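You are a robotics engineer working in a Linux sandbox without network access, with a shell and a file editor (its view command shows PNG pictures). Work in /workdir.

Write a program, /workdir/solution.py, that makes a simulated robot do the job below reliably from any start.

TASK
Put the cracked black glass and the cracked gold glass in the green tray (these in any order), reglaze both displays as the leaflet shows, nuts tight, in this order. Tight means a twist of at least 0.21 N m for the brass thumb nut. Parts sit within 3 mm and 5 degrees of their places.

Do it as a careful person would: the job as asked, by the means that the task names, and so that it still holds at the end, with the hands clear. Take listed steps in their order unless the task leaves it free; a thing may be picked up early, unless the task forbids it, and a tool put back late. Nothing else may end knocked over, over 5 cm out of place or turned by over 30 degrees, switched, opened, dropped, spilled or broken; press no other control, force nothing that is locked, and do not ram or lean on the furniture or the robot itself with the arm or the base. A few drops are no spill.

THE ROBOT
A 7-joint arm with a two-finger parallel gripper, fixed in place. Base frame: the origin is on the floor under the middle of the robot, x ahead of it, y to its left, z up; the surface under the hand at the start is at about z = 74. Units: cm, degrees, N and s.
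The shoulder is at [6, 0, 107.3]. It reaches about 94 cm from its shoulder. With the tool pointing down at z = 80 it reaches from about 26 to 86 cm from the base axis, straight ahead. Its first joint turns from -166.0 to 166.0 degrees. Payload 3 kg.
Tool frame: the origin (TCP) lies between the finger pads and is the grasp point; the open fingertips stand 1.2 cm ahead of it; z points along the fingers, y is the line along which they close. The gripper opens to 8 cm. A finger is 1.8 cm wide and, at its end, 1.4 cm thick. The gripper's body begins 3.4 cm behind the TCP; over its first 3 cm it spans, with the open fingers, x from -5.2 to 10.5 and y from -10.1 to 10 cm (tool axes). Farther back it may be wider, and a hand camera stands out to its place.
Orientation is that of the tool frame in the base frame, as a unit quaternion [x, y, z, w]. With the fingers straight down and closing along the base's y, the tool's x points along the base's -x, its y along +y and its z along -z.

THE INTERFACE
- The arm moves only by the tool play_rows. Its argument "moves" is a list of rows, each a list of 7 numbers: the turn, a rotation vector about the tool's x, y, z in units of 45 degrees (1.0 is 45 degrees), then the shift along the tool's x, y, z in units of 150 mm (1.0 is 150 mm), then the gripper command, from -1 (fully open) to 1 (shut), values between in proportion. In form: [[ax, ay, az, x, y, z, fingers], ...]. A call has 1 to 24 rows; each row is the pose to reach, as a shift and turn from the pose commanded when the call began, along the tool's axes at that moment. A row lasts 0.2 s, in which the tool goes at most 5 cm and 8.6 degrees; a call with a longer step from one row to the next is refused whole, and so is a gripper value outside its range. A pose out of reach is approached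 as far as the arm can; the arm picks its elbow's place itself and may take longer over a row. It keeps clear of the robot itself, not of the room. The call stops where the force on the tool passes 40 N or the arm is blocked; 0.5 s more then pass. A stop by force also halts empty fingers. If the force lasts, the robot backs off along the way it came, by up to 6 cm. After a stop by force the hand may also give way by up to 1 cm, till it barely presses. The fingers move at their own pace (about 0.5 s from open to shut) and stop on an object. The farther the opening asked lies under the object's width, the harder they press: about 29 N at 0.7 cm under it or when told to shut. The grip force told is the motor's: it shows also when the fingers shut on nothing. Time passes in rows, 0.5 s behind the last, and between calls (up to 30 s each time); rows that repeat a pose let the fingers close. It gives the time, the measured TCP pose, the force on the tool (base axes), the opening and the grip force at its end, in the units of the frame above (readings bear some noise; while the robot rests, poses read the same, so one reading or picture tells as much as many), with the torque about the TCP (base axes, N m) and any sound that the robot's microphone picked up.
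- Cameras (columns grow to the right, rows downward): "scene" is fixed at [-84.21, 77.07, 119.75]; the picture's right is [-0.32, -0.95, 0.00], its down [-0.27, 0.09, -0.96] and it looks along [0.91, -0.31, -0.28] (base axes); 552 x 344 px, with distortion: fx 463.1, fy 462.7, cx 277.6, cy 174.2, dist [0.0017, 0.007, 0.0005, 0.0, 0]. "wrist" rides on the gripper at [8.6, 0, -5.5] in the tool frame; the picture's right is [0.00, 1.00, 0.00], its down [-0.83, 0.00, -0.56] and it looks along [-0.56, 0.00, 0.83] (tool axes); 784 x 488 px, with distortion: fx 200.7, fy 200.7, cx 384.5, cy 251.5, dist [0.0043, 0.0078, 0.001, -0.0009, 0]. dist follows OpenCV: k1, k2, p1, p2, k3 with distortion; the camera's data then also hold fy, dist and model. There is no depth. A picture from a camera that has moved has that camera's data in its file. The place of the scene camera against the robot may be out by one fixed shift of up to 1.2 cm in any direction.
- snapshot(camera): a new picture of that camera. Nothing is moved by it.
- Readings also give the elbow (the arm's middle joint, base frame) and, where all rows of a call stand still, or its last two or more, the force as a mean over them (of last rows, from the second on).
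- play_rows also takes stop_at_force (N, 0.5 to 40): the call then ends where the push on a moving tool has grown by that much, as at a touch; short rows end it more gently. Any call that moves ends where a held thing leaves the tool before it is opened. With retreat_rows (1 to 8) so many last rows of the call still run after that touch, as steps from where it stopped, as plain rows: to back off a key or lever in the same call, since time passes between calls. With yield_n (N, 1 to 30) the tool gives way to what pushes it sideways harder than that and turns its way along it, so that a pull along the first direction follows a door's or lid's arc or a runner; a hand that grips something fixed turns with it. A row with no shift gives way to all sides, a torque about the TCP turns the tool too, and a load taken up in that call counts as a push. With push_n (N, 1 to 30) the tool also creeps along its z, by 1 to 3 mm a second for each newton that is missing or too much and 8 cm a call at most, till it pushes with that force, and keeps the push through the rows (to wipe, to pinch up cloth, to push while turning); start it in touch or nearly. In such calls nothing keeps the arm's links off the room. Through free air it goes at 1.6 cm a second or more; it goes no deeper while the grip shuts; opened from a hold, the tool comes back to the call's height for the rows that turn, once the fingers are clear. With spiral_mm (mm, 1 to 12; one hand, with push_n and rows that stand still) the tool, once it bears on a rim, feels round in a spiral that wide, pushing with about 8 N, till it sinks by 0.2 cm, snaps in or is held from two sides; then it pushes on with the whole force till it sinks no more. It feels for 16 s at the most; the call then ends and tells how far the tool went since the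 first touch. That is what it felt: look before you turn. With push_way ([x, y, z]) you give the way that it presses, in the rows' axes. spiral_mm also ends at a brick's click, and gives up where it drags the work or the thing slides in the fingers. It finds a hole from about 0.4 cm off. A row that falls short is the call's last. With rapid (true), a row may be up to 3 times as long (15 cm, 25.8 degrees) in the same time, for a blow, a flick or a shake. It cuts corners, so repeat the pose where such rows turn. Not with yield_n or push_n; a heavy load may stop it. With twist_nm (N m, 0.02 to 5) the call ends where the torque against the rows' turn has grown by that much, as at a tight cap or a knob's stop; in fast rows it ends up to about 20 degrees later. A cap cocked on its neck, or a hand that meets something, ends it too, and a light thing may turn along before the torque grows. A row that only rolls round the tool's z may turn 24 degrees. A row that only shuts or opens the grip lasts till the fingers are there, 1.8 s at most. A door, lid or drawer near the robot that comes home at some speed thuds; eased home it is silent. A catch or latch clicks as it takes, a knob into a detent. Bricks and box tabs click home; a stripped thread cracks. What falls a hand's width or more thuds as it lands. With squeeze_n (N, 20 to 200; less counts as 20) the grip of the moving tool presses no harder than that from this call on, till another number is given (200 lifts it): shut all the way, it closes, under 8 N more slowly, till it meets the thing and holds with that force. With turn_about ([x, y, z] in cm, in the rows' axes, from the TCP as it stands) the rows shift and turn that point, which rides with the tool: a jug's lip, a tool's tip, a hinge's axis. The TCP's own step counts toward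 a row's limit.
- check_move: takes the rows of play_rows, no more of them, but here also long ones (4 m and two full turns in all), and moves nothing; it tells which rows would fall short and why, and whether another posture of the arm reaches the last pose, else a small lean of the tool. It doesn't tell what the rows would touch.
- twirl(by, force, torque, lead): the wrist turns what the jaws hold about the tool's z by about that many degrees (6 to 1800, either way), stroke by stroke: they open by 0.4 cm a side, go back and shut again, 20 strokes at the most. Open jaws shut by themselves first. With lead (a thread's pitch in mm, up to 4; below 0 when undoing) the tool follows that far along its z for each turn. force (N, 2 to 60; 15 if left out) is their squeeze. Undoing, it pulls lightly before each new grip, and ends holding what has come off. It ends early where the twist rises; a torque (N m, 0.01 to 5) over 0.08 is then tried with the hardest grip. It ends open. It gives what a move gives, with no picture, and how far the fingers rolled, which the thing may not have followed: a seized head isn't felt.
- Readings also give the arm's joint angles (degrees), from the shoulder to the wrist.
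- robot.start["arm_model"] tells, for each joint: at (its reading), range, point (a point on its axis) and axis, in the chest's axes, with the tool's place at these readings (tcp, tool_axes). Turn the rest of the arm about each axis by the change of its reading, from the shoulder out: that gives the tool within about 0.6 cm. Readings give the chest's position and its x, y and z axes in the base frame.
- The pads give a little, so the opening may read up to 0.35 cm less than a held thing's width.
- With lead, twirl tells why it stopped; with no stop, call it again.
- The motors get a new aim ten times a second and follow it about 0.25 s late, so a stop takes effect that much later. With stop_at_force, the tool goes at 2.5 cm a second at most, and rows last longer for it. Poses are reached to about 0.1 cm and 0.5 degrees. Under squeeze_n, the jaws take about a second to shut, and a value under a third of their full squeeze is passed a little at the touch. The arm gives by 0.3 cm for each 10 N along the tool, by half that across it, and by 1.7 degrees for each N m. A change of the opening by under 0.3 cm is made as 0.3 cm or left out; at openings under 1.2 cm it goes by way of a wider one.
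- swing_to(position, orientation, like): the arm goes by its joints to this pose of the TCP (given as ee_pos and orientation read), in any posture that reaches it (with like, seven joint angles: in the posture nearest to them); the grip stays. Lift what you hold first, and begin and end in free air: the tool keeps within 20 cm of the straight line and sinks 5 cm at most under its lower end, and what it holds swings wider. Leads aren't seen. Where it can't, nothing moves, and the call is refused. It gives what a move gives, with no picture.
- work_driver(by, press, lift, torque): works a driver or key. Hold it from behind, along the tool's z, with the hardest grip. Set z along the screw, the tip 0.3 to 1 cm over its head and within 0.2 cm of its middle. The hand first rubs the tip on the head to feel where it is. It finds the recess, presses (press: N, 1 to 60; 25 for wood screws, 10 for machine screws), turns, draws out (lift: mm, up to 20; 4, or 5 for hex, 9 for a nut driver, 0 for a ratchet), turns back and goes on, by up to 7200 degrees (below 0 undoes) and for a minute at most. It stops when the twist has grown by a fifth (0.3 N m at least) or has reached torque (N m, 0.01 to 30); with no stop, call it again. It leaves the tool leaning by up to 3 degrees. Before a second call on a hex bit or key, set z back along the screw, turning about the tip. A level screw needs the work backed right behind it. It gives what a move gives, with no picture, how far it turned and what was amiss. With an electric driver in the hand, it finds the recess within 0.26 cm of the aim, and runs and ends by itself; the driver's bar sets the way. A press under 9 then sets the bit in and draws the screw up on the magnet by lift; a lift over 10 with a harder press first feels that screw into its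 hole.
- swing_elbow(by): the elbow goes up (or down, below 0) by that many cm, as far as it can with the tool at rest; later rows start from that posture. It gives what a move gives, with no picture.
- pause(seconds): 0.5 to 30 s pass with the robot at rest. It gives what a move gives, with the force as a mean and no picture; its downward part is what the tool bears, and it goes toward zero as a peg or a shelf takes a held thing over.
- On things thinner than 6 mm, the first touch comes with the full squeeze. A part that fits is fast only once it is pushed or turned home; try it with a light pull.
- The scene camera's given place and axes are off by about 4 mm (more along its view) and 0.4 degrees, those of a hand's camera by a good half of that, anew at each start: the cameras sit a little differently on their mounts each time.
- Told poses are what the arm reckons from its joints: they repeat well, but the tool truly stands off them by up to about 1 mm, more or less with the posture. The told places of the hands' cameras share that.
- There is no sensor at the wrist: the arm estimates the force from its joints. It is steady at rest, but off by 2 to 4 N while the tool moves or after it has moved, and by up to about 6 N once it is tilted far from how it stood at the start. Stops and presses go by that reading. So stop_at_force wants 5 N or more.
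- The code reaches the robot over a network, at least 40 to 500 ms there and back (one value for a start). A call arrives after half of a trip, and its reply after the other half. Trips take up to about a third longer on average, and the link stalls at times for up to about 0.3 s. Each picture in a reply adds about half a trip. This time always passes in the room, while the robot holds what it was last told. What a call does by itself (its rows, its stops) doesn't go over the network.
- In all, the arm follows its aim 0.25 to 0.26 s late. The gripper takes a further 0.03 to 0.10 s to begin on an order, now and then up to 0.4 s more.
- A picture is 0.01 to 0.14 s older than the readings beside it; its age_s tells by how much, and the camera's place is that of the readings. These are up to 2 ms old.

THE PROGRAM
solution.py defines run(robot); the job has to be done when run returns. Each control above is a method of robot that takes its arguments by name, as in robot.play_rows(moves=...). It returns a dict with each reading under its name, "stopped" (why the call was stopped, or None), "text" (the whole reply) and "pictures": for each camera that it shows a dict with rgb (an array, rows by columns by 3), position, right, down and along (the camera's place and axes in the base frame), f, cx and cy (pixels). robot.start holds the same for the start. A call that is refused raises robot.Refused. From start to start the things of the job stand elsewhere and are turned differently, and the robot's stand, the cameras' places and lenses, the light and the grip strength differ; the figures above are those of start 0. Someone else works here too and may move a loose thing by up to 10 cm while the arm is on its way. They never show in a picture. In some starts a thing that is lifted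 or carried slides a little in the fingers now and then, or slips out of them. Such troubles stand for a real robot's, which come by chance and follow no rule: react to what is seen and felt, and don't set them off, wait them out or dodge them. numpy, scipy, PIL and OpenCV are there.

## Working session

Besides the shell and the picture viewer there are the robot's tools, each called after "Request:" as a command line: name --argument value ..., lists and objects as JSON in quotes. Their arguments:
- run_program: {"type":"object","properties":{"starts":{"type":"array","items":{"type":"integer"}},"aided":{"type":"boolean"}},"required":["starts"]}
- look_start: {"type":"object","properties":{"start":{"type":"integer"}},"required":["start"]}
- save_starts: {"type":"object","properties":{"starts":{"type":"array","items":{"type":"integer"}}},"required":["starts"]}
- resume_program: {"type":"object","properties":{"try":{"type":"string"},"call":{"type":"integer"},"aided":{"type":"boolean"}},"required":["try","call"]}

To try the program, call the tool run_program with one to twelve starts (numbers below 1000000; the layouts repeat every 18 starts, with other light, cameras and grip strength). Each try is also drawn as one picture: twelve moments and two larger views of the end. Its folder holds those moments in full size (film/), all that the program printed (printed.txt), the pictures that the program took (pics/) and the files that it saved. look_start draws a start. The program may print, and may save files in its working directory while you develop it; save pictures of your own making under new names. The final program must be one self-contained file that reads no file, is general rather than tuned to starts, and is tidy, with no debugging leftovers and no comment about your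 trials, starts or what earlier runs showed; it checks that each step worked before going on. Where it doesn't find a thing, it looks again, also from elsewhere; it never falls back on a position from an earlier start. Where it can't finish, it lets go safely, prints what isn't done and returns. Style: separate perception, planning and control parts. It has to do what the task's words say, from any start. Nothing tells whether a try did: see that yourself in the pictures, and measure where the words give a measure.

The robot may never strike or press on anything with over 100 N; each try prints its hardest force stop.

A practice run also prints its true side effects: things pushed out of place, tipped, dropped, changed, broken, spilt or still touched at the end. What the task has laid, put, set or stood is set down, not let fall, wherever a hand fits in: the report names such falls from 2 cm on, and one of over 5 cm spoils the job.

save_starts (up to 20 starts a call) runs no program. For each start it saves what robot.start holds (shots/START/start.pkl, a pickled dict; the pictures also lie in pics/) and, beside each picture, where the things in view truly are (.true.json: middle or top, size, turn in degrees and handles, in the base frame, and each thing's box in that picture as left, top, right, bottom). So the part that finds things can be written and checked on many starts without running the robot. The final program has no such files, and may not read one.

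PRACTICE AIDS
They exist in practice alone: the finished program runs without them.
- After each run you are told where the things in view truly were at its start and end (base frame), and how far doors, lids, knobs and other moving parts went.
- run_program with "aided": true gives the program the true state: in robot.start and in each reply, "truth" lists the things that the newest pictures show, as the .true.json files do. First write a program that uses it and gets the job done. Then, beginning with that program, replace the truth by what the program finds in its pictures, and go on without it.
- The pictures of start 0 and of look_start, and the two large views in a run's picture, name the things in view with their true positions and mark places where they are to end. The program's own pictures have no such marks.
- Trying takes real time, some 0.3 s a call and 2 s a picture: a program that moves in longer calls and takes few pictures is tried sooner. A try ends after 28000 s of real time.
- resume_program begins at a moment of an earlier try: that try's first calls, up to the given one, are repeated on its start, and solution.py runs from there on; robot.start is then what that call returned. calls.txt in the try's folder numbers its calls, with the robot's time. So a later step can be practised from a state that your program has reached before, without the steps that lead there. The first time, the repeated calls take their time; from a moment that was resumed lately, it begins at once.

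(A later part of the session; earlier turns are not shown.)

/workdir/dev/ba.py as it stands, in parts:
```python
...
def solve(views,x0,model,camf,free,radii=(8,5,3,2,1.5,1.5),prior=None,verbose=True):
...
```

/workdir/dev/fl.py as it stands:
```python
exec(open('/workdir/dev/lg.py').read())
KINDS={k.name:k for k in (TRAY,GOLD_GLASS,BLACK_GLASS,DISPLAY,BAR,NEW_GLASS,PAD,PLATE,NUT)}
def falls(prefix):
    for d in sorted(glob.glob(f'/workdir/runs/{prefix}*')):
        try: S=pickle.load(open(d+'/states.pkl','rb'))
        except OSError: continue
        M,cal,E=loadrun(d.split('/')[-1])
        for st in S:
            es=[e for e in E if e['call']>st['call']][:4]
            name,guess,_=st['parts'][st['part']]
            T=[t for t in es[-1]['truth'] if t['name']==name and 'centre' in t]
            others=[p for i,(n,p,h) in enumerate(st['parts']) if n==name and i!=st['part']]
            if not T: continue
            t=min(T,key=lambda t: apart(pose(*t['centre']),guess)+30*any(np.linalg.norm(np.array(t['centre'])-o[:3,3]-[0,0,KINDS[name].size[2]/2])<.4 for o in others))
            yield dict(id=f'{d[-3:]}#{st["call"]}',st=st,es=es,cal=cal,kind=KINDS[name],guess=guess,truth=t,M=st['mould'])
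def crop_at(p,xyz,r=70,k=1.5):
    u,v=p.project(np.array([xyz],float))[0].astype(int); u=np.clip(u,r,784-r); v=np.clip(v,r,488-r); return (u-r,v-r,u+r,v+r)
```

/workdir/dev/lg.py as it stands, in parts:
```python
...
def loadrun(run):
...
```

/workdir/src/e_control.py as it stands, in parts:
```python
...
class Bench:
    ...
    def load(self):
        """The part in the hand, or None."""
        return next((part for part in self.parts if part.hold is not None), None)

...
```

```bash
cd /workdir; cut -c1-160 runs/044_start124/trace.txt | head -30
```

```text
start
  LOOK_FOR black guide bar #1
   found (3.66 -12.20 -0.84 y14.8 t89.2,0.4) m0.88 up=True TRUTH (3.91 -12.80 -0.82 y-165.2 ) tilt 90
  locate bonding mould
  #15 locate       (0.00 -0.02 -0.03 y-0.0 t-0.0,0.0) m0.83 moved 0.04/0.0 err[-0.06 -0.08]
   same
  drag plan True cpu 14
  SHOVE #15 (3.85 -12.90 1.57 y134.8 t0.0,-0.0) by [-0.91 -6.94]
  LOOK_FOR black guide bar #21
   found (-30.08 -21.86 -0.65 y179.7 t-107.2,-0.4) m0.51 up=True TRUTH (2.06 -39.31 -64.72 y78.8) tilt 47
  TIP #96 (-30.08 -22.55 0.64 y179.9 t0.0,-0.0) (-30.08 -24.23 1.61 y179.9 t-35.0,-0.0)
  LOOK_FOR black guide bar #104
   found (-37.96 -21.83 -0.70 y179.1 t-107.1,-1.6) m0.52 up=True TRUTH (1.99 -39.38 -64.72 y77.8) tilt 47
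  TIP #175 (-37.96 -22.52 0.59 y-179.8 t0.0,-0.0) (-37.96 -24.20 1.61 y-179.8 t-35.0,-0.0)
  #176 SHORT travel<go_to<tip ot's body; short by 0.7 cm and 5.0 degrees)
joints allow a turn about the tool's z of: [0.0, -170.0]
chest position: [0.0, 0.02, 107.32]
chest axes: [[1.0, 0.0, 0.0], [0.0, 1.0, 0.0], [0.0, 0.0, 1.0]]
  #177 SHORT tip<make_ready<transfer ot's body; short by 0.5 cm and 1.0 degrees)
joints allow a turn about the tool's z of: [0.0, -170.0]
chest position: [0.0, 0.02, 107.32]
chest axes: [[1.0, 0.0, 0.0], [0.0, 1.0, 0.0], [0.0, 0.0, 1.0]]
  LOOK_FOR black guide bar #179
   found (-42.70 -21.76 -0.88 y179.1 t-107.0,-1.6) m0.54 up=True TRUTH (1.92 -39.31 -64.72 y77.8) tilt 47
  TIP #250 (-42.70 -22.46 0.41 y-179.8 t0.0,-0.0) (-42.69 -24.14 1.61 y-179.8 t-35.0,-0.0)
  LOOK_FOR black guide bar #258
   found (-41.62 -21.80 -0.65 y-180.0 t-107.4,0.0) m0.53 up=True TRUTH (1.85 -39.38 -64.72 y76.8) tilt 47
  TIP #329 (-41.62 -22.49 0.63 y180.0 t-0.0,-0.0) (-41.62 -24.17 1.61 y180.0 t-35.0,-0.0)
  LOOK_FOR black guide bar #337
   found (-29.75 -21.83 -0.75 y179.7 t-107.3,-0.4) m0.52 up=True TRUTH (1.78 -39.31 -64.72 y76.8) tilt 47
```

```bash
cd /workdir; ls runs/044_start124/film | head -20; sed -n 155,166p runs/044_start124/calls.txt | cut -c1-200; cat > /tmp/t.py <<'E'
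exec(open('/workdir/dev/ob.py').read())
for run in ('041_start124','043_start124','044_start124'):
    M,cal,E=loadrun(run)
    for e in E[4:11]:
        for t in e['truth']:
            if 'guide bar' in t['name'] and 'centre' in t and t['tilt']>20: print(run,e['call'],np.linalg.solve(M,[*t['centre'],1])[:3].round(1),t['tilt'])
    MV=pickle.load(open(f'/workdir/runs/{run}/moves.pkl','rb'))
    for m in MV:
        if 15<m[1]<22: print('   ',m[0],m[1],np.linalg.solve(M,m[4])[:3,3].round(2),m[5])
E
python3 /tmp/t.py
```

```text
00_222s.png
01_272s.png
02_331s.png
03_390s.png
04_474s.png
05_569s.png
06_639s.png
07_767s.png
08_907s.png
09_1075s.png
10_1270s.png
11_1410s.png
155 257.4 s play_rows
156 257.6 s snapshot
157 259.3 s play_rows
158 259.4 s snapshot
159 265.5 s play_rows
160 266.8 s play_rows
161 272.2 s play_rows
162 273.2 s play_rows
163 278.7 s play_rows
164 281.1 s play_rows
165 284.3 s play_rows
166 284.5 s snapshot
041_start124 11 [  3.9 -12.8  -0.8] 90
041_start124 13 [  3.9 -12.8  -0.8] 90
041_start124 15 [  3.9 -12.8  -0.8] 90
041_start124 23 [ -1.1 -18.7  -0.8] 90
041_start124 25 [ -1.1 -18.7  -0.8] 90
041_start124 27 [ -1.1 -18.7  -0.8] 90
041_start124 29 [ -1.1 -18.7  -0.8] 90
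    travel 16 [  4.06 -13.69   4.24] None
    travel 17 [  4.05 -13.65   4.11] None
    lower 19 [  3.98 -13.66   1.09] None
    lift 21 [  4.69 -16.08   2.84] None
043_start124 11 [  3.9 -12.8  -0.8] 90
043_start124 13 [  3.9 -12.8  -0.8] 90
043_start124 15 [  3.9 -12.8  -0.8] 90
043_start124 23 [ -0.8 -19.6  -0.8] 90
043_start124 25 [ -0.8 -19.6  -0.8] 90
043_start124 27 [ -0.8 -19.6  -0.8] 90
043_start124 29 [ -0.8 -19.6  -0.8] 90
    travel 16 [  4.19 -14.23   4.24] None
    travel 17 [  4.19 -14.2    4.16] None
    lower 19 [  4.24 -14.2    1.16] None
    lift 21 [  4.89 -16.61   4.41] None
044_start124 11 [  3.9 -12.8  -0.8] 90
044_start124 13 [  3.9 -12.8  -0.8] 90
044_start124 15 [  3.9 -12.8  -0.8] 90
044_start124 23 [  2.1 -39.3 -64.7] 47
044_start124 25 [  2.1 -39.3 -64.7] 47
044_start124 27 [  2.1 -39.3 -64.7] 47
044_start124 29 [  2.1 -39.3 -64.7] 47
    travel 16 [  3.84 -12.9    4.17] None
    travel 17 [  3.84 -12.91   4.07] None
    lower 19 [  3.87 -12.91   1.04] None
    lift 21 [  2.98 -19.86   4.48] None
```

View /workdir/runs/044_start124/film.png

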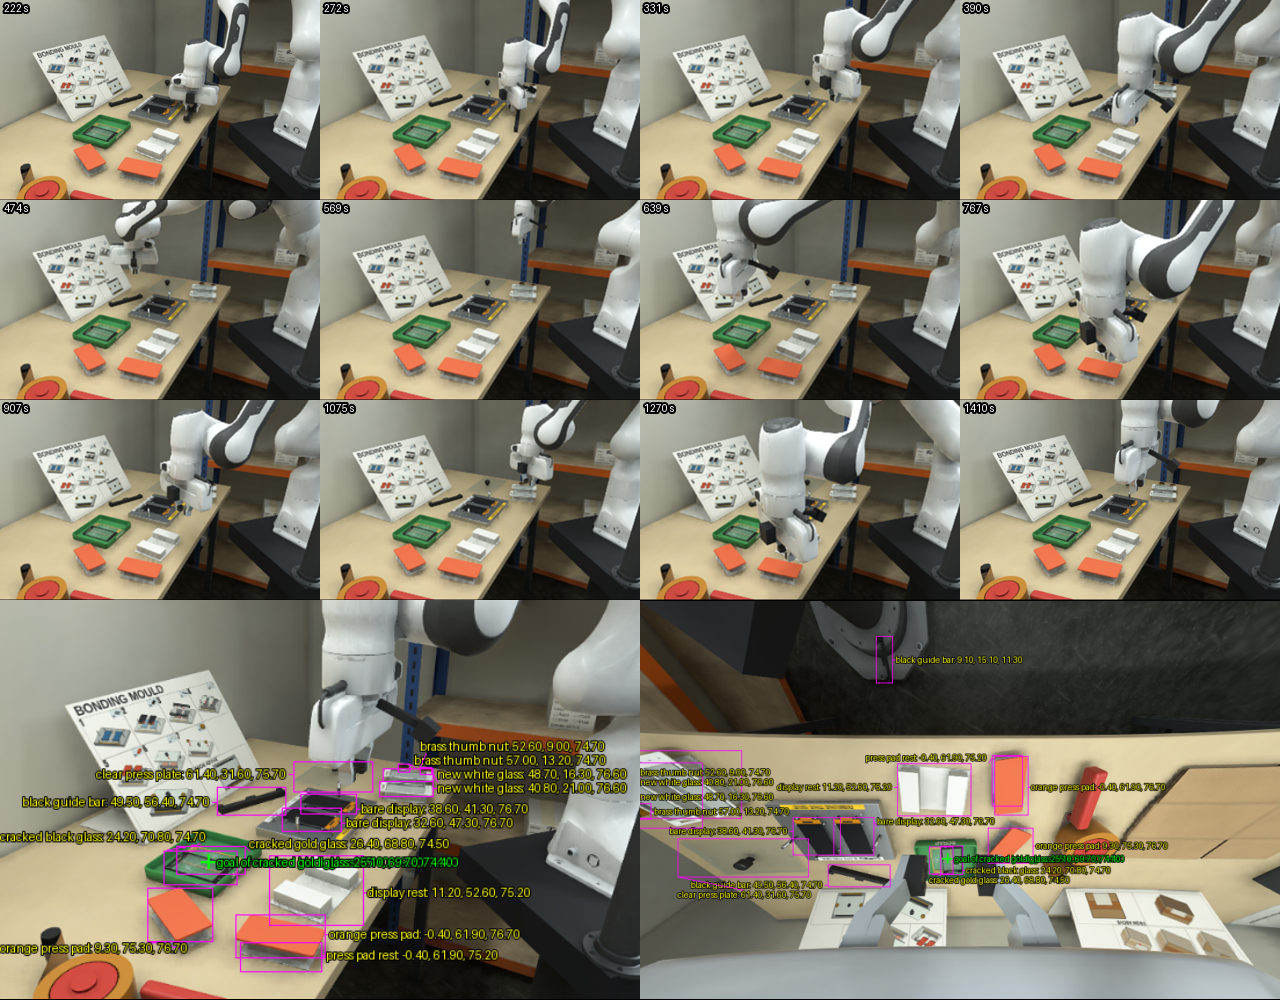

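```bash
cd /workdir && ls && wc -l src/*.py && cat src/a_head.py src/b_parts.py
```

```text
__pycache__
build.sh
dev
pics
runs
shots
solution.py
src
start0
   83 src/a_head.py
  224 src/b_parts.py
  306 src/c_perception.py
  360 src/d_planning.py
  612 src/e_control.py
  139 src/f_job.py
 1724 total
"""Scrap two cracked glasses and reglaze both displays in the bonding mould.

The file has five parts: geometry helpers, the catalogue of parts, perception,
planning and control; the job at the end ties them together.
Lengths are in cm, angles in degrees and poses are 4 x 4 matrices in the base frame.
"""
from dataclasses import dataclass, field, replace
from functools import cached_property
from itertools import combinations, islice, product

import cv2
import numpy as np
from scipy.ndimage import gaussian_filter1d
from scipy.optimize import least_squares, linprog
from scipy.spatial.transform import Rotation


# ============================================================================
# Geometry
# ============================================================================

def pose(x=0.0, y=0.0, z=0.0, yaw=0.0):
    """A level pose."""
    return motion([x, y, z, 0.0, 0.0, yaw])


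def motion(step):
    """The pose of a shift and a rotation vector."""
    result = np.eye(4)
    result[:3, :3] = Rotation.from_rotvec(np.radians(step[3:])).as_matrix()
    result[:3, 3] = step[:3]
    return result


def step_between(start, end):
    """The shift and rotation vector from one pose to another, in the axes of the first."""
    change = np.linalg.solve(start, end)
    return np.r_[change[:3, 3], np.degrees(Rotation.from_matrix(change[:3, :3]).as_rotvec())]


def transform(frame, points):
    return np.asarray(points, float) @ frame[:3, :3].T + frame[:3, 3]


def raised(frame, height):
    return pose(z=height) @ frame


def yaw_of(frame):
    return np.degrees(np.arctan2(frame[1, 0] - frame[0, 1], frame[0, 0] + frame[1, 1]))


def tilt_of(frame):
    return np.degrees(np.arccos(np.clip(frame[2, 2], -1.0, 1.0)))


def levelled(frame):
    return pose(*frame[:3, 3], yaw_of(frame))


def unit(angle):
    return pose(yaw=angle)[:2, 0]


def apart(first, second):
    """The distance between two poses, seen from above."""
    return float(np.hypot(*(first[:2, 3] - second[:2, 3])))


def wrap(angle, period=360.0):
    return (angle + period / 2) % period - period / 2


def box(x, y, z):
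    """The corners of a box that is given by three ranges."""
    return np.array([(a, b, c) for a in x for b in y for c in z], float)


def grid(x, y, z, spacing):
    """Points all over a level rectangle that is given by two ranges."""
    xs, ys = (np.linspace(*ends, int(np.ptp(ends) / spacing) + 2) for ends in (x, y))
    return box(xs, ys, (z,))


# ============================================================================
# Catalogue: what the parts look like
# ============================================================================
# A part's origin is the middle of its underside. Its edges are rows of
# (point, outward normal, depth of the wall under the edge, index of a tone);
# the tone is the mix of red, green and blue that is greater inside the edge.
# Its spots are rows of (point, index of a paint); a paint is a range of
# redness, of yellowness and of lightness. Its faces are the rectangles that a
# hand meets from above, each as the pose of its middle and its two half sizes.

TONES = np.array([(-.22, -.65, -.13), (.2, .3, .5), (-.7, 0, .7), (.7, 0, -.7),
                  (.7, -.7, 0), (-.7, .7, 0), (.3, 0, -1), (-1, 0, .4)], np.float32)
DARK, WHITE, BLUE, YELLOW, RED, GREEN, GOLD, TINTED = range(len(TONES))

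PAINTS = np.array([[(-.05, .05), (-.04, .065), (0, .72)], [(-.04, .045), (-.04, .055), (.85, 9)],
                   [(-.05, .05), (-.04, .055), (0, 9)], [(-1, -.06), (-1, -.02), (0, 9)],
                   [(-1, -.1), (.08, 1), (0, 9)], [(.18, .38), (.03, .15), (0, 9)],
                   [(.03, .3), (.12, .4), (0, 9)], [(.01, .13), (.1, .25), (0, 9)],
                   [(-1, 1), (-1, .125), (0, 9)],
                   [(-1, 1), (-1, 1), (.55, 9)]])
SOOT, CHALK, GREY, AZURE, GRASS, CORAL, AMBER, STRAW, NOT_AMBER, NOT_SOOT = range(len(PAINTS))


def line(start, end, z, tone, wall=0.0, trim=0.2):
    """An edge that has the inside on its left."""
    start, end = np.array(start, float), np.array(end, float)
    length = np.linalg.norm(end - start)
    along = (end - start) / length
    stations = np.linspace(trim, length - trim, max(2, round(length / 0.35)))
    return np.array([[*(start + s * along), z, along[1], -along[0], wall, tone] for s in stations])


def chain(corners, z, tone, wall=0.0, trim=0.2):
    return np.vstack([line(a, b, z, tone, wall, trim) for a, b in zip(corners, corners[1:])])


def outline(corners, z, tone, wall=0.0, trim=0.2):
    return chain(corners + corners[:1], z, tone, wall, trim)


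def rectangle(x, y, z, tone, wall=0.0, trim=0.2):
    corners = [(x[0], y[0]), (x[1], y[0]), (x[1], y[1]), (x[0], y[1])]
    return outline(corners, z, tone, wall, trim)


def circle(x, y, radius, z, tone, wall=0.0, count=16):
    angles = np.arange(count) * 2 * np.pi / count
    return np.array([[x + radius * c, y + radius * s, z, c, s, wall, tone]
                     for c, s in zip(np.cos(angles), np.sin(angles))])


def dodecagon(radius, z, tone, wall):
    corners = circle(0, 0, radius, z, tone, count=24)[1::2, :2]
    return outline(list(corners), z, tone, wall)


def spots(xs, ys, z, paint):
    return np.array([(x, y, z, paint) for x in xs for y in ys], float)


def ring(radius, z, paint):
    return np.c_[circle(0, 0, radius, z, 0, count=8)[:, :3], np.full(8, paint)]


def face(x, y, z, half_x, half_y):
    return [(pose(x, y, z), (half_x, half_y))]


def mirrored_faces(x, y, *rest):
    return [each for a in {x, -x} for b in {y, -y} for each in face(a, b, *rest)]


@dataclass
class Grip:
    span: float                   # the part's width between the fingers
    tips: float                   # height of the fingertips over its underside
    headings: tuple               # of the tool, against the part
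    offsets: tuple = (0.0,)       # of the fingers from its middle, along the heading
    rolls: tuple = (0.0,)         # of the tool; the fingers square a thick part up as they shut
    play: tuple = (0.15, 0.05, 0.3, 2, 3, 1)      # how far it may shift and turn between them


@dataclass(eq=False)
class Kind:
    name: str
    size: tuple
    edges: np.ndarray
    spots: np.ndarray
    symmetry: float = 360.0       # the turn after which it looks the same
    height: float = 0.0           # of its underside over the bench, as supplied
    count: int = 1
    grip: Grip = None
    faces: list = None
    tumbles: tuple = ((15, 0), (0, 22))           # tilts about its x and y, either way, that a fall leads to
    upright: bool = True
    tipping: float = 0.0          # the turn about its x that topples it

    def __post_init__(self):
        width, length, thickness = self.size
        self.faces = self.faces or face(0, 0, thickness, width / 2, length / 2)
        self.ranges = (-width / 2, width / 2), (-length / 2, length / 2)
        self.corners = box(*self.ranges, (0, thickness))
        self.underside = grid(*self.ranges, 0, 0.3)

    def displacement(self, first, second):
        """How far its corners lie apart at two poses, seen from above."""
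        return np.hypot(*(transform(first, self.corners) - transform(second, self.corners))[:, :2].T).max()

    def rise(self, first, second):
        """How much higher each of its corners lies at the second of two poses."""
        return (transform(second, self.corners) - transform(first, self.corners))[:, 2]

    def body(self, frame):
        """A pose and the faces that a hand meets from above, also where the part has tumbled over."""
        if tilt_of(frame) < ON_EDGE:
            return frame, self.faces
        corners = transform(frame, self.corners)
        middle, sides, turn = cv2.minAreaRect(corners[:, :2].astype(np.float32))
        return pose(*middle, corners[:, 2].max(), turn), face(0, 0, 0, sides[0] / 2, sides[1] / 2)


BENCH_HEIGHT = 74.0               # roughly; it is measured on the mould
BASE_HEIGHT, REST_HEIGHT = 2.0, 2.5
BED_X, BAR_Y, STUD_X = 4.2, 6.4, 9.8
PIN_TOP, DOWEL_TOP, STUD_TOP = 0.82, 1.15, 3.65
TALLEST_PART = 3.5
ON_EDGE = 60.0                    # the tilt from which a part stands on its edge
NUT_WHEEL, NUT_BOSS = 1.08, 0.42  # heights of a nut's twelve-sided wheel and of the boss under it


def glass_edges(tone):
    return np.vstack([rectangle((-2.9, 2.9), (-6.1, 6.1), 0.2, tone, 0.2, 0.6),
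                      chain([(2.55, 4.5), (2.55, -4.47), (-2.55, -4.47), (-2.55, 4.5)], 0.2, tone)])


def glass_spots(frame_paint):
    return np.vstack([spots((-2.1, -1.6, 1.6, 2.1), (-5.6, 5.5), 0.2, frame_paint),
                      spots((-1.2, 1.2), (-3, 0, 2), 0.2, GREY)])


def flat_grip(span, tips):
    return Grip(span, tips, (90, -90), (2.0, -2.0, 2.8, -2.8, 0.0, 3.7, -3.7, 4.6, -4.6))


ROLLS = (0, 4, -4, 8, -8, 12, -12)
REST = face(0, 0, 0, 1.8, 4.5) + face(0, 0, 0.2 - REST_HEIGHT, 2.6, 5.1)
REST_PITCH = 9.2                  # of the two pedestals of a double rest
REST_LINK = face(0, 0, 0.2 - REST_HEIGHT, REST_PITCH / 2, 5)
DISPLAY_UNDER_GLASS = pose(0, -1.6, -0.2)
LABELS = np.vstack([rectangle((-8.5, 8.5), (-8.9, -7.7), 0, YELLOW), rectangle((-8.5, 8.5), (7.7, 8.9), 0, WHITE)])

EMPTY_MOULD = Kind(
    "bonding mould", (23, 18, 0.5),
    np.vstack([LABELS, *(rectangle((x - 2.2, x + 2.2), (-5, 5), 0.5, BLUE, 0.5, 0.3) for x in (-BED_X, BED_X))]),
    spots((-BED_X, BED_X), (-3, 0, 3), 0.5, AZURE))
MOULD = Kind(
    "bonding mould", (23, 18, 0.5),
    np.vstack([LABELS, *(chain(list(side * np.array([(8.5, -8.93), (11.41, -8.93), (11.41, 8.93), (8.5, 8.93)])),
                               0, BLUE, trim=0.3) for side in (1, -1))]),
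    np.vstack([spots((-10.5, 10.5), (-8, 8), 0, GREY), spots((-7.8, 7.8), (-8.3,), 0, AMBER)]), height=BASE_HEIGHT,
    faces=(face(0, 0, 0, 11.5, 9) + mirrored_faces(BED_X, 0, 0.5, 2.2, 5)
           + mirrored_faces(STUD_X, 0, STUD_TOP, 0.4, 0.4) + mirrored_faces(7.8, 6.8, DOWEL_TOP, 0.3, 0.3)
           + [each for x, y in ((-3, 4.2), (3, 4.2), (-1.9, 5.9), (1.9, 5.9))
              for each in mirrored_faces(BED_X + x, y, PIN_TOP, 0.2, 0.2)]))
LEAFLET = Kind(
    "leaflet", (42.7, 15, 26), line((-21.3, 0), (21.3, 0), 0.3, WHITE),
    np.vstack([spots(np.linspace(-20, 20, 9), (z * 0.58,), z, CHALK) for z in (1.5, 4, 7)]),
    count=2, faces=[(motion([0, 7.3, 13, 60, 0, 0]), (21.4, 15))])
TRAY = Kind(
    "green tray", (16, 15, 2.5), rectangle((-8, 8), (-7.5, 7.5), 2.4, GREEN, 2.0, 1.2),
    spots((-6, 0, 6), (-6, 6), 1.5, GRASS), symmetry=180,
    faces=face(0, 0, 0.4, 8, 7.5) + mirrored_faces(7.85, 0, 2.5, 0.15, 7.5) + mirrored_faces(0, 7.35, 2.5, 8, 0.15))
GOLD_GLASS = Kind(
    "cracked gold glass", (5.8, 12.2, 0.2), glass_edges(YELLOW), glass_spots(STRAW),
    height=REST_HEIGHT + 0.2, grip=flat_grip(5.8, -0.8))
BLACK_GLASS = Kind(
    "cracked black glass", (5.8, 12.2, 0.2), glass_edges(DARK), glass_spots(SOOT),
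    height=REST_HEIGHT + 0.2, grip=flat_grip(5.8, -0.8))
DISPLAY = Kind(
    "bare display", (5.4, 11.2, 0.2),
    np.vstack([chain([(2.7, -4.45), (2.7, 5.6), (-2.7, 5.6), (-2.7, -4.45)], 0.2, DARK, 0.2),
               chain([(1.2, -5.6), (2.7, -5.6), (2.7, -4.45), (-2.7, -4.45), (-2.7, -5.6), (-1.2, -5.6)],
                     0.2, YELLOW),
               rectangle((-1.08, 1.08), (-5.15, -4.7), 0.2, BLUE, trim=0.15)]),
    np.vstack([spots((-2.2, -1.6, 1.6, 2.2), (-5.05,), 0.2, AMBER), spots((-1.5, 1.5), (-3, 4), 0.2, GREY)]),
    height=REST_HEIGHT, count=2, grip=flat_grip(5.4, -0.75), faces=face(0, 0, 0.2, 2.5, 5.6))
BAR = Kind(
    "black guide bar", (17, 2.4, 1.45),
    outline([(-8.5, -1.2), (8.5, -1.2), (8.5, 1.2), (7.2, 1.2), (7.2, 0.2), (1.2, 0.2), (1.2, 1.2),
             (-1.2, 1.2), (-1.2, 0.2), (-7.2, 0.2), (-7.2, 1.2), (-8.5, 1.2)], 1.45, DARK, 1.45),
    np.vstack([spots(np.linspace(-7, 7, 5), (-0.5,), 1.0, SOOT), spots((-7.8, 0, 7.8), (0.6,), 1.0, SOOT),
               spots((-4.2, 4.2), (-2.8, 2.2), 0.7, NOT_SOOT), spots((-10.2, 10.2), (0,), 0.7, NOT_SOOT)]),
    count=2, grip=Grip(2.4, 0.25, (0, 180), rolls=ROLLS), tumbles=((0, 8), (35, 0), (90, 0)))
TEETH_UP = replace(BAR, size=(17, 1.45, 2.4), faces=None, grip=Grip(2.4, 1.7, (90, -90)), tipping=55)
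TEETH_DOWN = replace(TEETH_UP, grip=Grip(1.45, 1.5, (0, 180)), tipping=35)
NEW_GLASS = Kind(
    "new white glass", (5.8, 12.2, 0.2),
    np.vstack([glass_edges(WHITE), rectangle((-1.2, 1.2), (5.2, 5.55), 0.2, DARK, trim=0.15)]),
    glass_spots(CHALK), height=REST_HEIGHT, count=2, grip=flat_grip(5.8, -0.75))
PAD = Kind(
    "orange press pad", (5.6, 11.8, 0.4), rectangle((-2.8, 2.8), (-5.9, 5.9), 0.4, RED, 0.4, 0.6),
    spots((-2, 2), (-5, 0, 5), 0.4, CORAL),
    symmetry=180, height=REST_HEIGHT, count=2, grip=flat_grip(5.6, -0.5))
PLATE = Kind(
    "clear press plate", (22, 13.2, 3.5),
    np.vstack([rectangle((-11, 11), (-6.6, 6.6), 0.8, TINTED), circle(0, 0, 1.38, 3.4, DARK, 1.6, 32)]),
    ring(0.7, 3.0, SOOT), symmetry=180,
    grip=Grip(2.8, 1.5, (90, -90, 60, -60, 120, -120), play=(0.1, 0.008, 0.3, 1, 2, 4)),
    faces=face(0, 0, 0.8, 11, 6.6) + face(0, 0, 3.5, 1.4, 1.4))
NUT = Kind(
    "brass thumb nut", (3, 3, 1.5),
    np.vstack([dodecagon(1.49, 1.5, GOLD, NUT_WHEEL), circle(0, 0, 0.42, 1.5, DARK, count=12)]),
    np.vstack([ring(0.95, 1.4, AMBER), ring(2.9, 0.8, NOT_AMBER)]),
    symmetry=30, count=2, grip=Grip(2.9, 0.25, range(0, 360, 15), rolls=ROLLS, play=(0.008, 0.008, 0.3, 1, 2, 4)))
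FLIPPED_NUT = replace(
    NUT, upright=False,
    edges=np.vstack([dodecagon(1.49, NUT_WHEEL, GOLD, NUT_WHEEL), circle(0, 0, 0.42, 1.5, DARK, count=12)]),
    spots=np.vstack([ring(1.0, 1.0, AMBER), ring(2.9, 0.5, NOT_AMBER)]))


def postures(kind):
    """The kinds that a part can turn into by a fall."""
    return (NUT, FLIPPED_NUT) if kind.name == NUT.name else (kind,)
```

```bash
cd /workdir && cat src/c_perception.py
```

```text
# ============================================================================
# Perception
# ============================================================================

CLOSELY, WIDELY = (6, 4, 2.5, 1.5), (10, 6, 4, 2.5, 1.5)      # pixels that a fit searches, pass by pass


class Calibration:
    """Corrections to what a camera tells: its mount (6), focal length, centre (2) and k1."""
    SPREAD = np.array([.3, .3, .3, .3, .3, .3, .7, .7, .7, .002])

    def __init__(self):
        self.values = np.zeros(len(self.SPREAD))


def camera_pose(shot):
    axes = np.column_stack([shot["right"], shot["down"], shot["along"]])
    return motion(np.r_[shot["position"], Rotation.from_matrix(axes).as_rotvec(degrees=True)])


class Picture:
    """A picture with the camera that took it and the pixels that can be trusted."""

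    def __init__(self, shot, calibration, told=None):
        self.rgb = np.asarray(shot["rgb"], np.float32)
        self.calibration = calibration
        self.lens = [shot["f"], shot.get("fy", shot["f"]), shot["cx"], shot["cy"]]
        self.distortion = list(shot.get("dist", [0.0] * 5))
        self.told = camera_pose(shot) if told is None else told
        self.clear = np.zeros(self.rgb.shape[:2], np.uint8)
        self.clear[4:-4, 4:-4] = 1

    @property
    def camera(self):
        return self.told @ motion(self.calibration.values[:6])

    def project(self, points):
        """Pixels of points; those out of the field of view land far off the picture."""
        camera = self.camera
        local = (points - camera[:3, 3]) @ camera[:3, :3]
        depth = np.maximum(local[..., 2], 1e-3)
        x, y = np.clip(local[..., 0] / depth, -3, 3), np.clip(local[..., 1] / depth, -3, 3)
        df, dx, dy, dk = self.calibration.values[6:]
        fx, fy, cx, cy = self.lens
        k1, k2, p1, p2, k3 = self.distortion
        r2 = x * x + y * y
        radial = 1 + r2 * (k1 + dk + r2 * (k2 + r2 * k3))
        u = (fx + df) * (x * radial + 2 * p1 * x * y + p2 * (r2 + 2 * x * x)) + cx + dx - 0.5
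        v = (fy + df) * (y * radial + p1 * (r2 + 2 * y * y) + 2 * p2 * x * y) + cy + dy - 0.5
        return np.stack([u, v], axis=-1)

    def sample(self, pixels, image=None, mode=cv2.INTER_LINEAR):
        grid = pixels.astype(np.float32)
        return cv2.remap(self.rgb if image is None else image, grid[..., 0], grid[..., 1], mode)

    def sees(self, pixels):
        return self.sample(np.atleast_3d(pixels.T).T.reshape(-1, 1, 2), self.clear,
                           cv2.INTER_NEAREST).reshape(pixels.shape[:-1]) > 0

    @cached_property
    def hues(self):
        """Redness, yellowness and lightness of each pixel."""
        red, green, blue = cv2.split(cv2.GaussianBlur(self.rgb, (0, 0), 0.8))
        total = red + green + blue + 30
        return np.dstack([(red - green) / total, (green - blue) / total,
                          total / np.float32(np.percentile(total[:300:4, ::4], 65))])

    def painted(self, pixels, paints):
        """Which pixels show their paint."""
        hues, ranges = self.sample(pixels, self.hues), PAINTS[paints]
        return ((hues > ranges[..., 0]) & (hues < ranges[..., 1])).all(-1)

    def cover(self, corners, margin=4):
        """Distrust the pixels behind a convex body."""
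        pixels = np.clip(self.project(corners), -3000, 3000)
        hull = cv2.convexHull(pixels.astype(np.int32))
        cv2.fillConvexPoly(self.clear, hull, 0)
        cv2.polylines(self.clear, [hull], True, 0, 2 * margin)

    def cover_gripper(self, tool, opening):
        """Distrust the pixels behind the fingers and the hand."""
        for side in (-1, 1):
            tip = box((-.9, .9), (opening / 2, opening / 2 + 1.5), (-.6, 1.2))
            shank = np.vstack([box((-.9, .9), (opening / 2 + 1, opening / 2 + 1.6), (-.5,)),
                               box((-1.1, 1.1), (opening / 2 + .6, opening / 2 + 2.9), (-3.4,))])
            for body in (tip, shank):
                self.cover(transform(tool, body * [1, side, 1]), 6)
        self.cover(transform(tool, box((-5, 2.6), (-10, 10), (-3.4, -5))), 6)


@dataclass
class Sighting:
    kind: Kind
    pose: np.ndarray
    support: float                # how well the pictures confirm the edges in view, from 0 to 1
    visible: float                # share of the edge points that are in view
    likeness: float               # share of the spots in view that have their paint

    @property
    def merit(self):
        return self.support * (0.5 + 0.5 * self.likeness) * min(1.0, self.visible / 0.5)


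def find_edges(picture, edges, frame, reach):
    """Search along each edge's normal, `reach` pixels either way, for a step of its tone.

    Returns the edge points in view (in the part's frame), the pixels found for them, the
    normals in the picture, which of the points were found and which lie on lengthwise edges.
    """
    points, normals = edges[:, :3].copy(), np.c_[edges[:, 3:5], np.zeros(len(edges))]
    eye = np.linalg.solve(frame, picture.camera[:, 3])[:3]
    from_below = eye[2] < 0.7
    points[:, 2] -= edges[:, 5] * ((((eye - points) * normals).sum(1) > 0) != from_below)
    pixels = picture.project(transform(frame, points))
    in_view = picture.sees(pixels)
    points, normals, pixels = points[in_view], normals[in_view], pixels[in_view]
    if not len(points):
        return points, pixels, pixels, np.zeros(0, bool), np.zeros(0, bool)
    along = picture.project(transform(frame, points + 0.02 * np.cross([0, 0, 1], normals))) - pixels
    along /= np.linalg.norm(along, axis=1, keepdims=True) + 1e-12
    outward = np.c_[-along[:, 1], along[:, 0]] * (-1 if from_below else 1)
    offsets = np.arange(-reach - 2.5, reach + 2.6, 0.25)
    grid = pixels[:, None] + offsets[None, :, None] * outward[:, None]
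    colours = sum(picture.sample(grid + k * along[:, None], mode=cv2.INTER_CUBIC) for k in (-1, 0, 1))
    profile = np.einsum("nsc,nc->ns", colours / 3, TONES[edges[in_view, 6].astype(int)])
    slope = -4 * gaussian_filter1d(profile, 2.5, axis=1, order=1)
    peaks = (slope >= np.roll(slope, 1, 1)) & (slope > np.roll(slope, -1, 1)) & (abs(offsets) <= reach)
    merit = np.where(peaks, slope * np.exp(-0.8 * (offsets / reach) ** 2), 0)
    best, rows = merit.argmax(1).clip(1, len(offsets) - 2), np.arange(len(points))
    before, top, after = (slope[rows, best + k] for k in (-1, 0, 1))
    fraction = np.clip((after - before) / (2 * (2 * top - before - after) + 1e-9), -1, 1)
    found = pixels + (offsets[best] + 0.25 * fraction)[:, None] * outward
    return points, found, outward, peaks[rows, best] & (top > 2.0), abs(normals[:, 0]) > 0.7


def misfit(picture, frame, matches):
    """How many pixels the found edges lie off those of a part at this pose."""
    points, found, outward, valid, _ = matches
    return ((picture.project(transform(frame, points[valid])) - found[valid]) * outward[valid]).sum(1)


def judge(kind, frame, pictures):
    """How well a part at this pose explains the pictures; its sides and ends count alike."""
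    agreed, sides, paints = [], [], []
    for picture in pictures:
        matches = find_edges(picture, kind.edges, frame, 1.5)
        close = matches[3].copy()
        close[matches[3]] = abs(misfit(picture, frame, matches)) < 0.9
        agreed.append(close)
        sides.append(matches[4])
        pixels = picture.project(transform(frame, kind.spots[:, :3]))[None]
        paints.append(picture.painted(pixels, kind.spots[:, 3].astype(int))[picture.sees(pixels)])
    visible = max(map(len, agreed)) / len(kind.edges)
    agreed, sides, paints = map(np.concatenate, (agreed, sides, paints))
    shares = [agreed[group].sum() / max(group.sum(), 3) for group in (sides, ~sides)]
    return Sighting(kind, frame, float(np.sqrt(np.prod(shares))), visible, paints.mean() if len(paints) else 0.0)


def fit(kind, guess, pictures, spread, reaches=CLOSELY, pivot=None):
    """Refine a pose on the edges.

    `spread` tells how far it may be off along and about the axes of `pivot`, or else its own.
    """
    pivot = guess if pivot is None else pivot
    spread, step, lever = np.asarray(spread, float), np.zeros(6), np.linalg.solve(pivot, guess)
    for reach in reaches:
        matches = [find_edges(p, kind.edges, pivot @ motion(step) @ lever, reach) for p in pictures]
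        scale = max(0.3, reach / 4)

        def errors(trial):
            frame = pivot @ motion(trial) @ lever
            return np.concatenate([misfit(p, frame, m) for p, m in zip(pictures, matches)])

        error = errors(step)
        slopes = np.column_stack([errors(step + 1e-3 * axis) - error for axis in np.eye(6)]) / 1e-3
        for _ in range(5):
            weighted = slopes.T / (scale ** 2 + error ** 2) / 4
            change = np.linalg.solve(weighted @ slopes + np.diag(spread ** -2),
                                     weighted @ error + step / spread ** 2)
            step, error = step - change, error - slopes @ change
    return judge(kind, pivot @ motion(step) @ lever, pictures)


def track(kind, guess, pictures, contact):
    """Fit a part that the fingers hold at the level pose `contact`; it may have slid or swung there."""
    best, bonus = fit(kind, guess, pictures, kind.grip.play, pivot=contact), 0.06
    for slide, swing in product((0, -0.5, 0.5, -1.0), (0, 5, -5, 12, -12, 22, -22)):
        if best.support > 0.8:
            break
        start = contact @ motion([0, 0, slide, 0, swing, 0]) @ np.linalg.solve(contact, guess)
        other = fit(kind, start, pictures, kind.grip.play, WIDELY, contact)
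        if other.merit > best.merit + bonus:
            best, bonus = other, 0.0
    return best


def detect(kind, pictures, area, extent, heights, spread, tilts=()):
    """All likely places of a part in an area, at some heights over it and some tilts; the best first."""
    middle = pose(z=kind.size[2] / 2)
    turns = [pose()] + [middle @ motion([0, 0, 0, sign * x, sign * y, 0]) @ np.linalg.inv(middle)
                        for x, y in tilts for sign in (1, -1)]
    sightings = [fit(kind, place @ turn, pictures, spread, WIDELY if tilts else CLOSELY)
                 for height in heights
                 for score, place in search(kind, pictures, area @ pose(z=height), extent, count=kind.count + 3)
                 for turn in turns if score > 0.12]
    sightings.sort(key=lambda s: -s.merit)
    sightings += [fit(kind, s.pose @ pose(yaw=180), pictures, spread) for s in sightings[:12] if kind.symmetry == 360]
    distinct = []
    for sighting in sorted(sightings, key=lambda s: -s.merit):
        if all(apart(sighting.pose, other.pose) > 0.8 * min(kind.size[:2]) for other in distinct):
            distinct.append(sighting)
    return distinct


def calibrate(calibration, pictures, guess):
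    """Fit the wrist camera's corrections and the mould's pose to pictures from all round."""
    def apply(numbers):
        calibration.values = numbers[4:] * Calibration.SPREAD
        return guess @ pose(*numbers[:4])

    numbers = np.r_[np.zeros(4), calibration.values / Calibration.SPREAD]
    for reach in (9, 6, 4, 2.5, 1.5):
        mould = apply(numbers)
        matches = [find_edges(p, EMPTY_MOULD.edges, mould, reach) for p in pictures]

        def errors(trial):
            frame = apply(trial)
            return np.concatenate([misfit(p, frame, m) for p, m in zip(pictures, matches)] + [trial[4:]])

        numbers = least_squares(errors, numbers, loss="soft_l1", f_scale=reach / 6, max_nfev=12).x
    return judge(EMPTY_MOULD, apply(numbers), pictures)


def search(kind, pictures, area, extent, turns=None, count=4, scale=4.0):
    """The best matches of a part that lies in the xy plane of the pose `area`.

    The pictures are redrawn as seen from above at `scale` pixels a cm, and the part's
    edges and spots are slid and turned over them, `extent` cm either way from the area's origin.
    Returns pairs of a score (at most 1) and a pose, the best first.
    """
    edges = kind.edges
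    radius = max(np.hypot(*points[:, :2].T).max() for points in (edges, kind.spots))
    border = int(radius * scale) + 2
    half = (np.array(extent) * scale).astype(int)
    xs, ys = (np.arange(-h - border, h + border + 1) / scale for h in half)
    layers = edges[:, [2, 5, 6]]
    slopes = {(z, wall, tone): [slope_map(pictures, area @ pose(z=level), xs, ys, TONES[int(tone)])
                                for level in ((z, z - wall) if wall > 0.5 else (z,))]
              for z, wall, tone in np.unique(layers, axis=0)}
    paints = {(z, paint): paint_map(pictures, area @ pose(z=z), xs, ys, int(paint))
              for z, paint in np.unique(kind.spots[:, 2:], axis=0)}
    if turns is None:
        turns = np.arange(0, kind.symmetry, min(6.0, 100 / (radius * scale)))
    columns, rows = 2 * half + 1
    best, best_turn = np.full((rows, columns), -1, np.float32), np.zeros((rows, columns))
    for turn in turns:
        turned = pose(yaw=turn)[:2, :2].T
        edge_cells, spot_cells = (np.rint(points[:, :2] @ turned * scale).astype(int) + border
                                  for points in (edges, kind.spots))
        score, across = np.zeros_like(best), {}
        for (i, j), (nx, ny), layer in zip(edge_cells, (edges[:, 3:5] @ turned).round(2), layers):
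            key = (nx, ny, *layer)
            if key not in across:
                across[key] = np.max([cv2.addWeighted(x, -nx, y, -ny, 0) for x, y in slopes[key[2:]]], axis=0)
            score += across[key][j:j + rows, i:i + columns]
        likeness = sum(paints[tuple(layer)][j:j + rows, i:i + columns]
                       for (i, j), layer in zip(spot_cells, kind.spots[:, 2:])) / len(kind.spots)
        score *= (0.2 + 0.8 * likeness ** 2) / len(edges)
        best_turn[score > best] = turn
        np.maximum(best, score, out=best)
    matches = []
    for _ in range(count):
        j, i = np.unravel_index(best.argmax(), best.shape)
        place = pose(xs[i + border], ys[j + border], 0, best_turn[j, i])
        matches.append((float(best[j, i]), area @ place))
        cv2.circle(best, (int(i), int(j)), int(0.7 * min(kind.size[:2]) * scale), -1, -1)
    return matches


def blend(pictures, plane, xs, ys, draw):
    """Merge what `draw` makes of each picture on a plane; the nearest view weighs most."""
    x, y = np.meshgrid(xs, ys)
    points = transform(plane, np.stack([x, y, np.zeros_like(x)], axis=-1))
    total, weight = 0.0, 1e-12
    for picture in pictures:
        pixels = picture.project(points)
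        seen = cv2.erode(picture.sample(pixels, picture.clear, cv2.INTER_NEAREST), np.ones((3, 3)))
        nearness = seen * np.linalg.norm(points - picture.camera[:3, 3], axis=-1) ** -3
        total, weight = total + nearness * draw(picture, pixels), weight + nearness
    return (total / weight).astype(np.float32)


def slope_map(pictures, plane, xs, ys, tone):
    """The direction in which a tone rises, at each spot of a plane; shorter where it is faint."""
    def draw(picture, pixels):
        drawn = picture.sample(pixels, cv2.GaussianBlur(picture.rgb @ tone, (0, 0), 0.6))
        drawn = cv2.GaussianBlur(drawn, (0, 0), 0.7)
        slope = np.array([cv2.Sobel(drawn, -1, 1, 0), cv2.Sobel(drawn, -1, 0, 1)]) / 8
        return slope / (np.hypot(*slope) + 4)

    return blend(pictures, plane, xs, ys, draw)


def paint_map(pictures, plane, xs, ys, paint):
    return blend(pictures, plane, xs, ys, lambda picture, pixels: picture.painted(pixels, paint))
```

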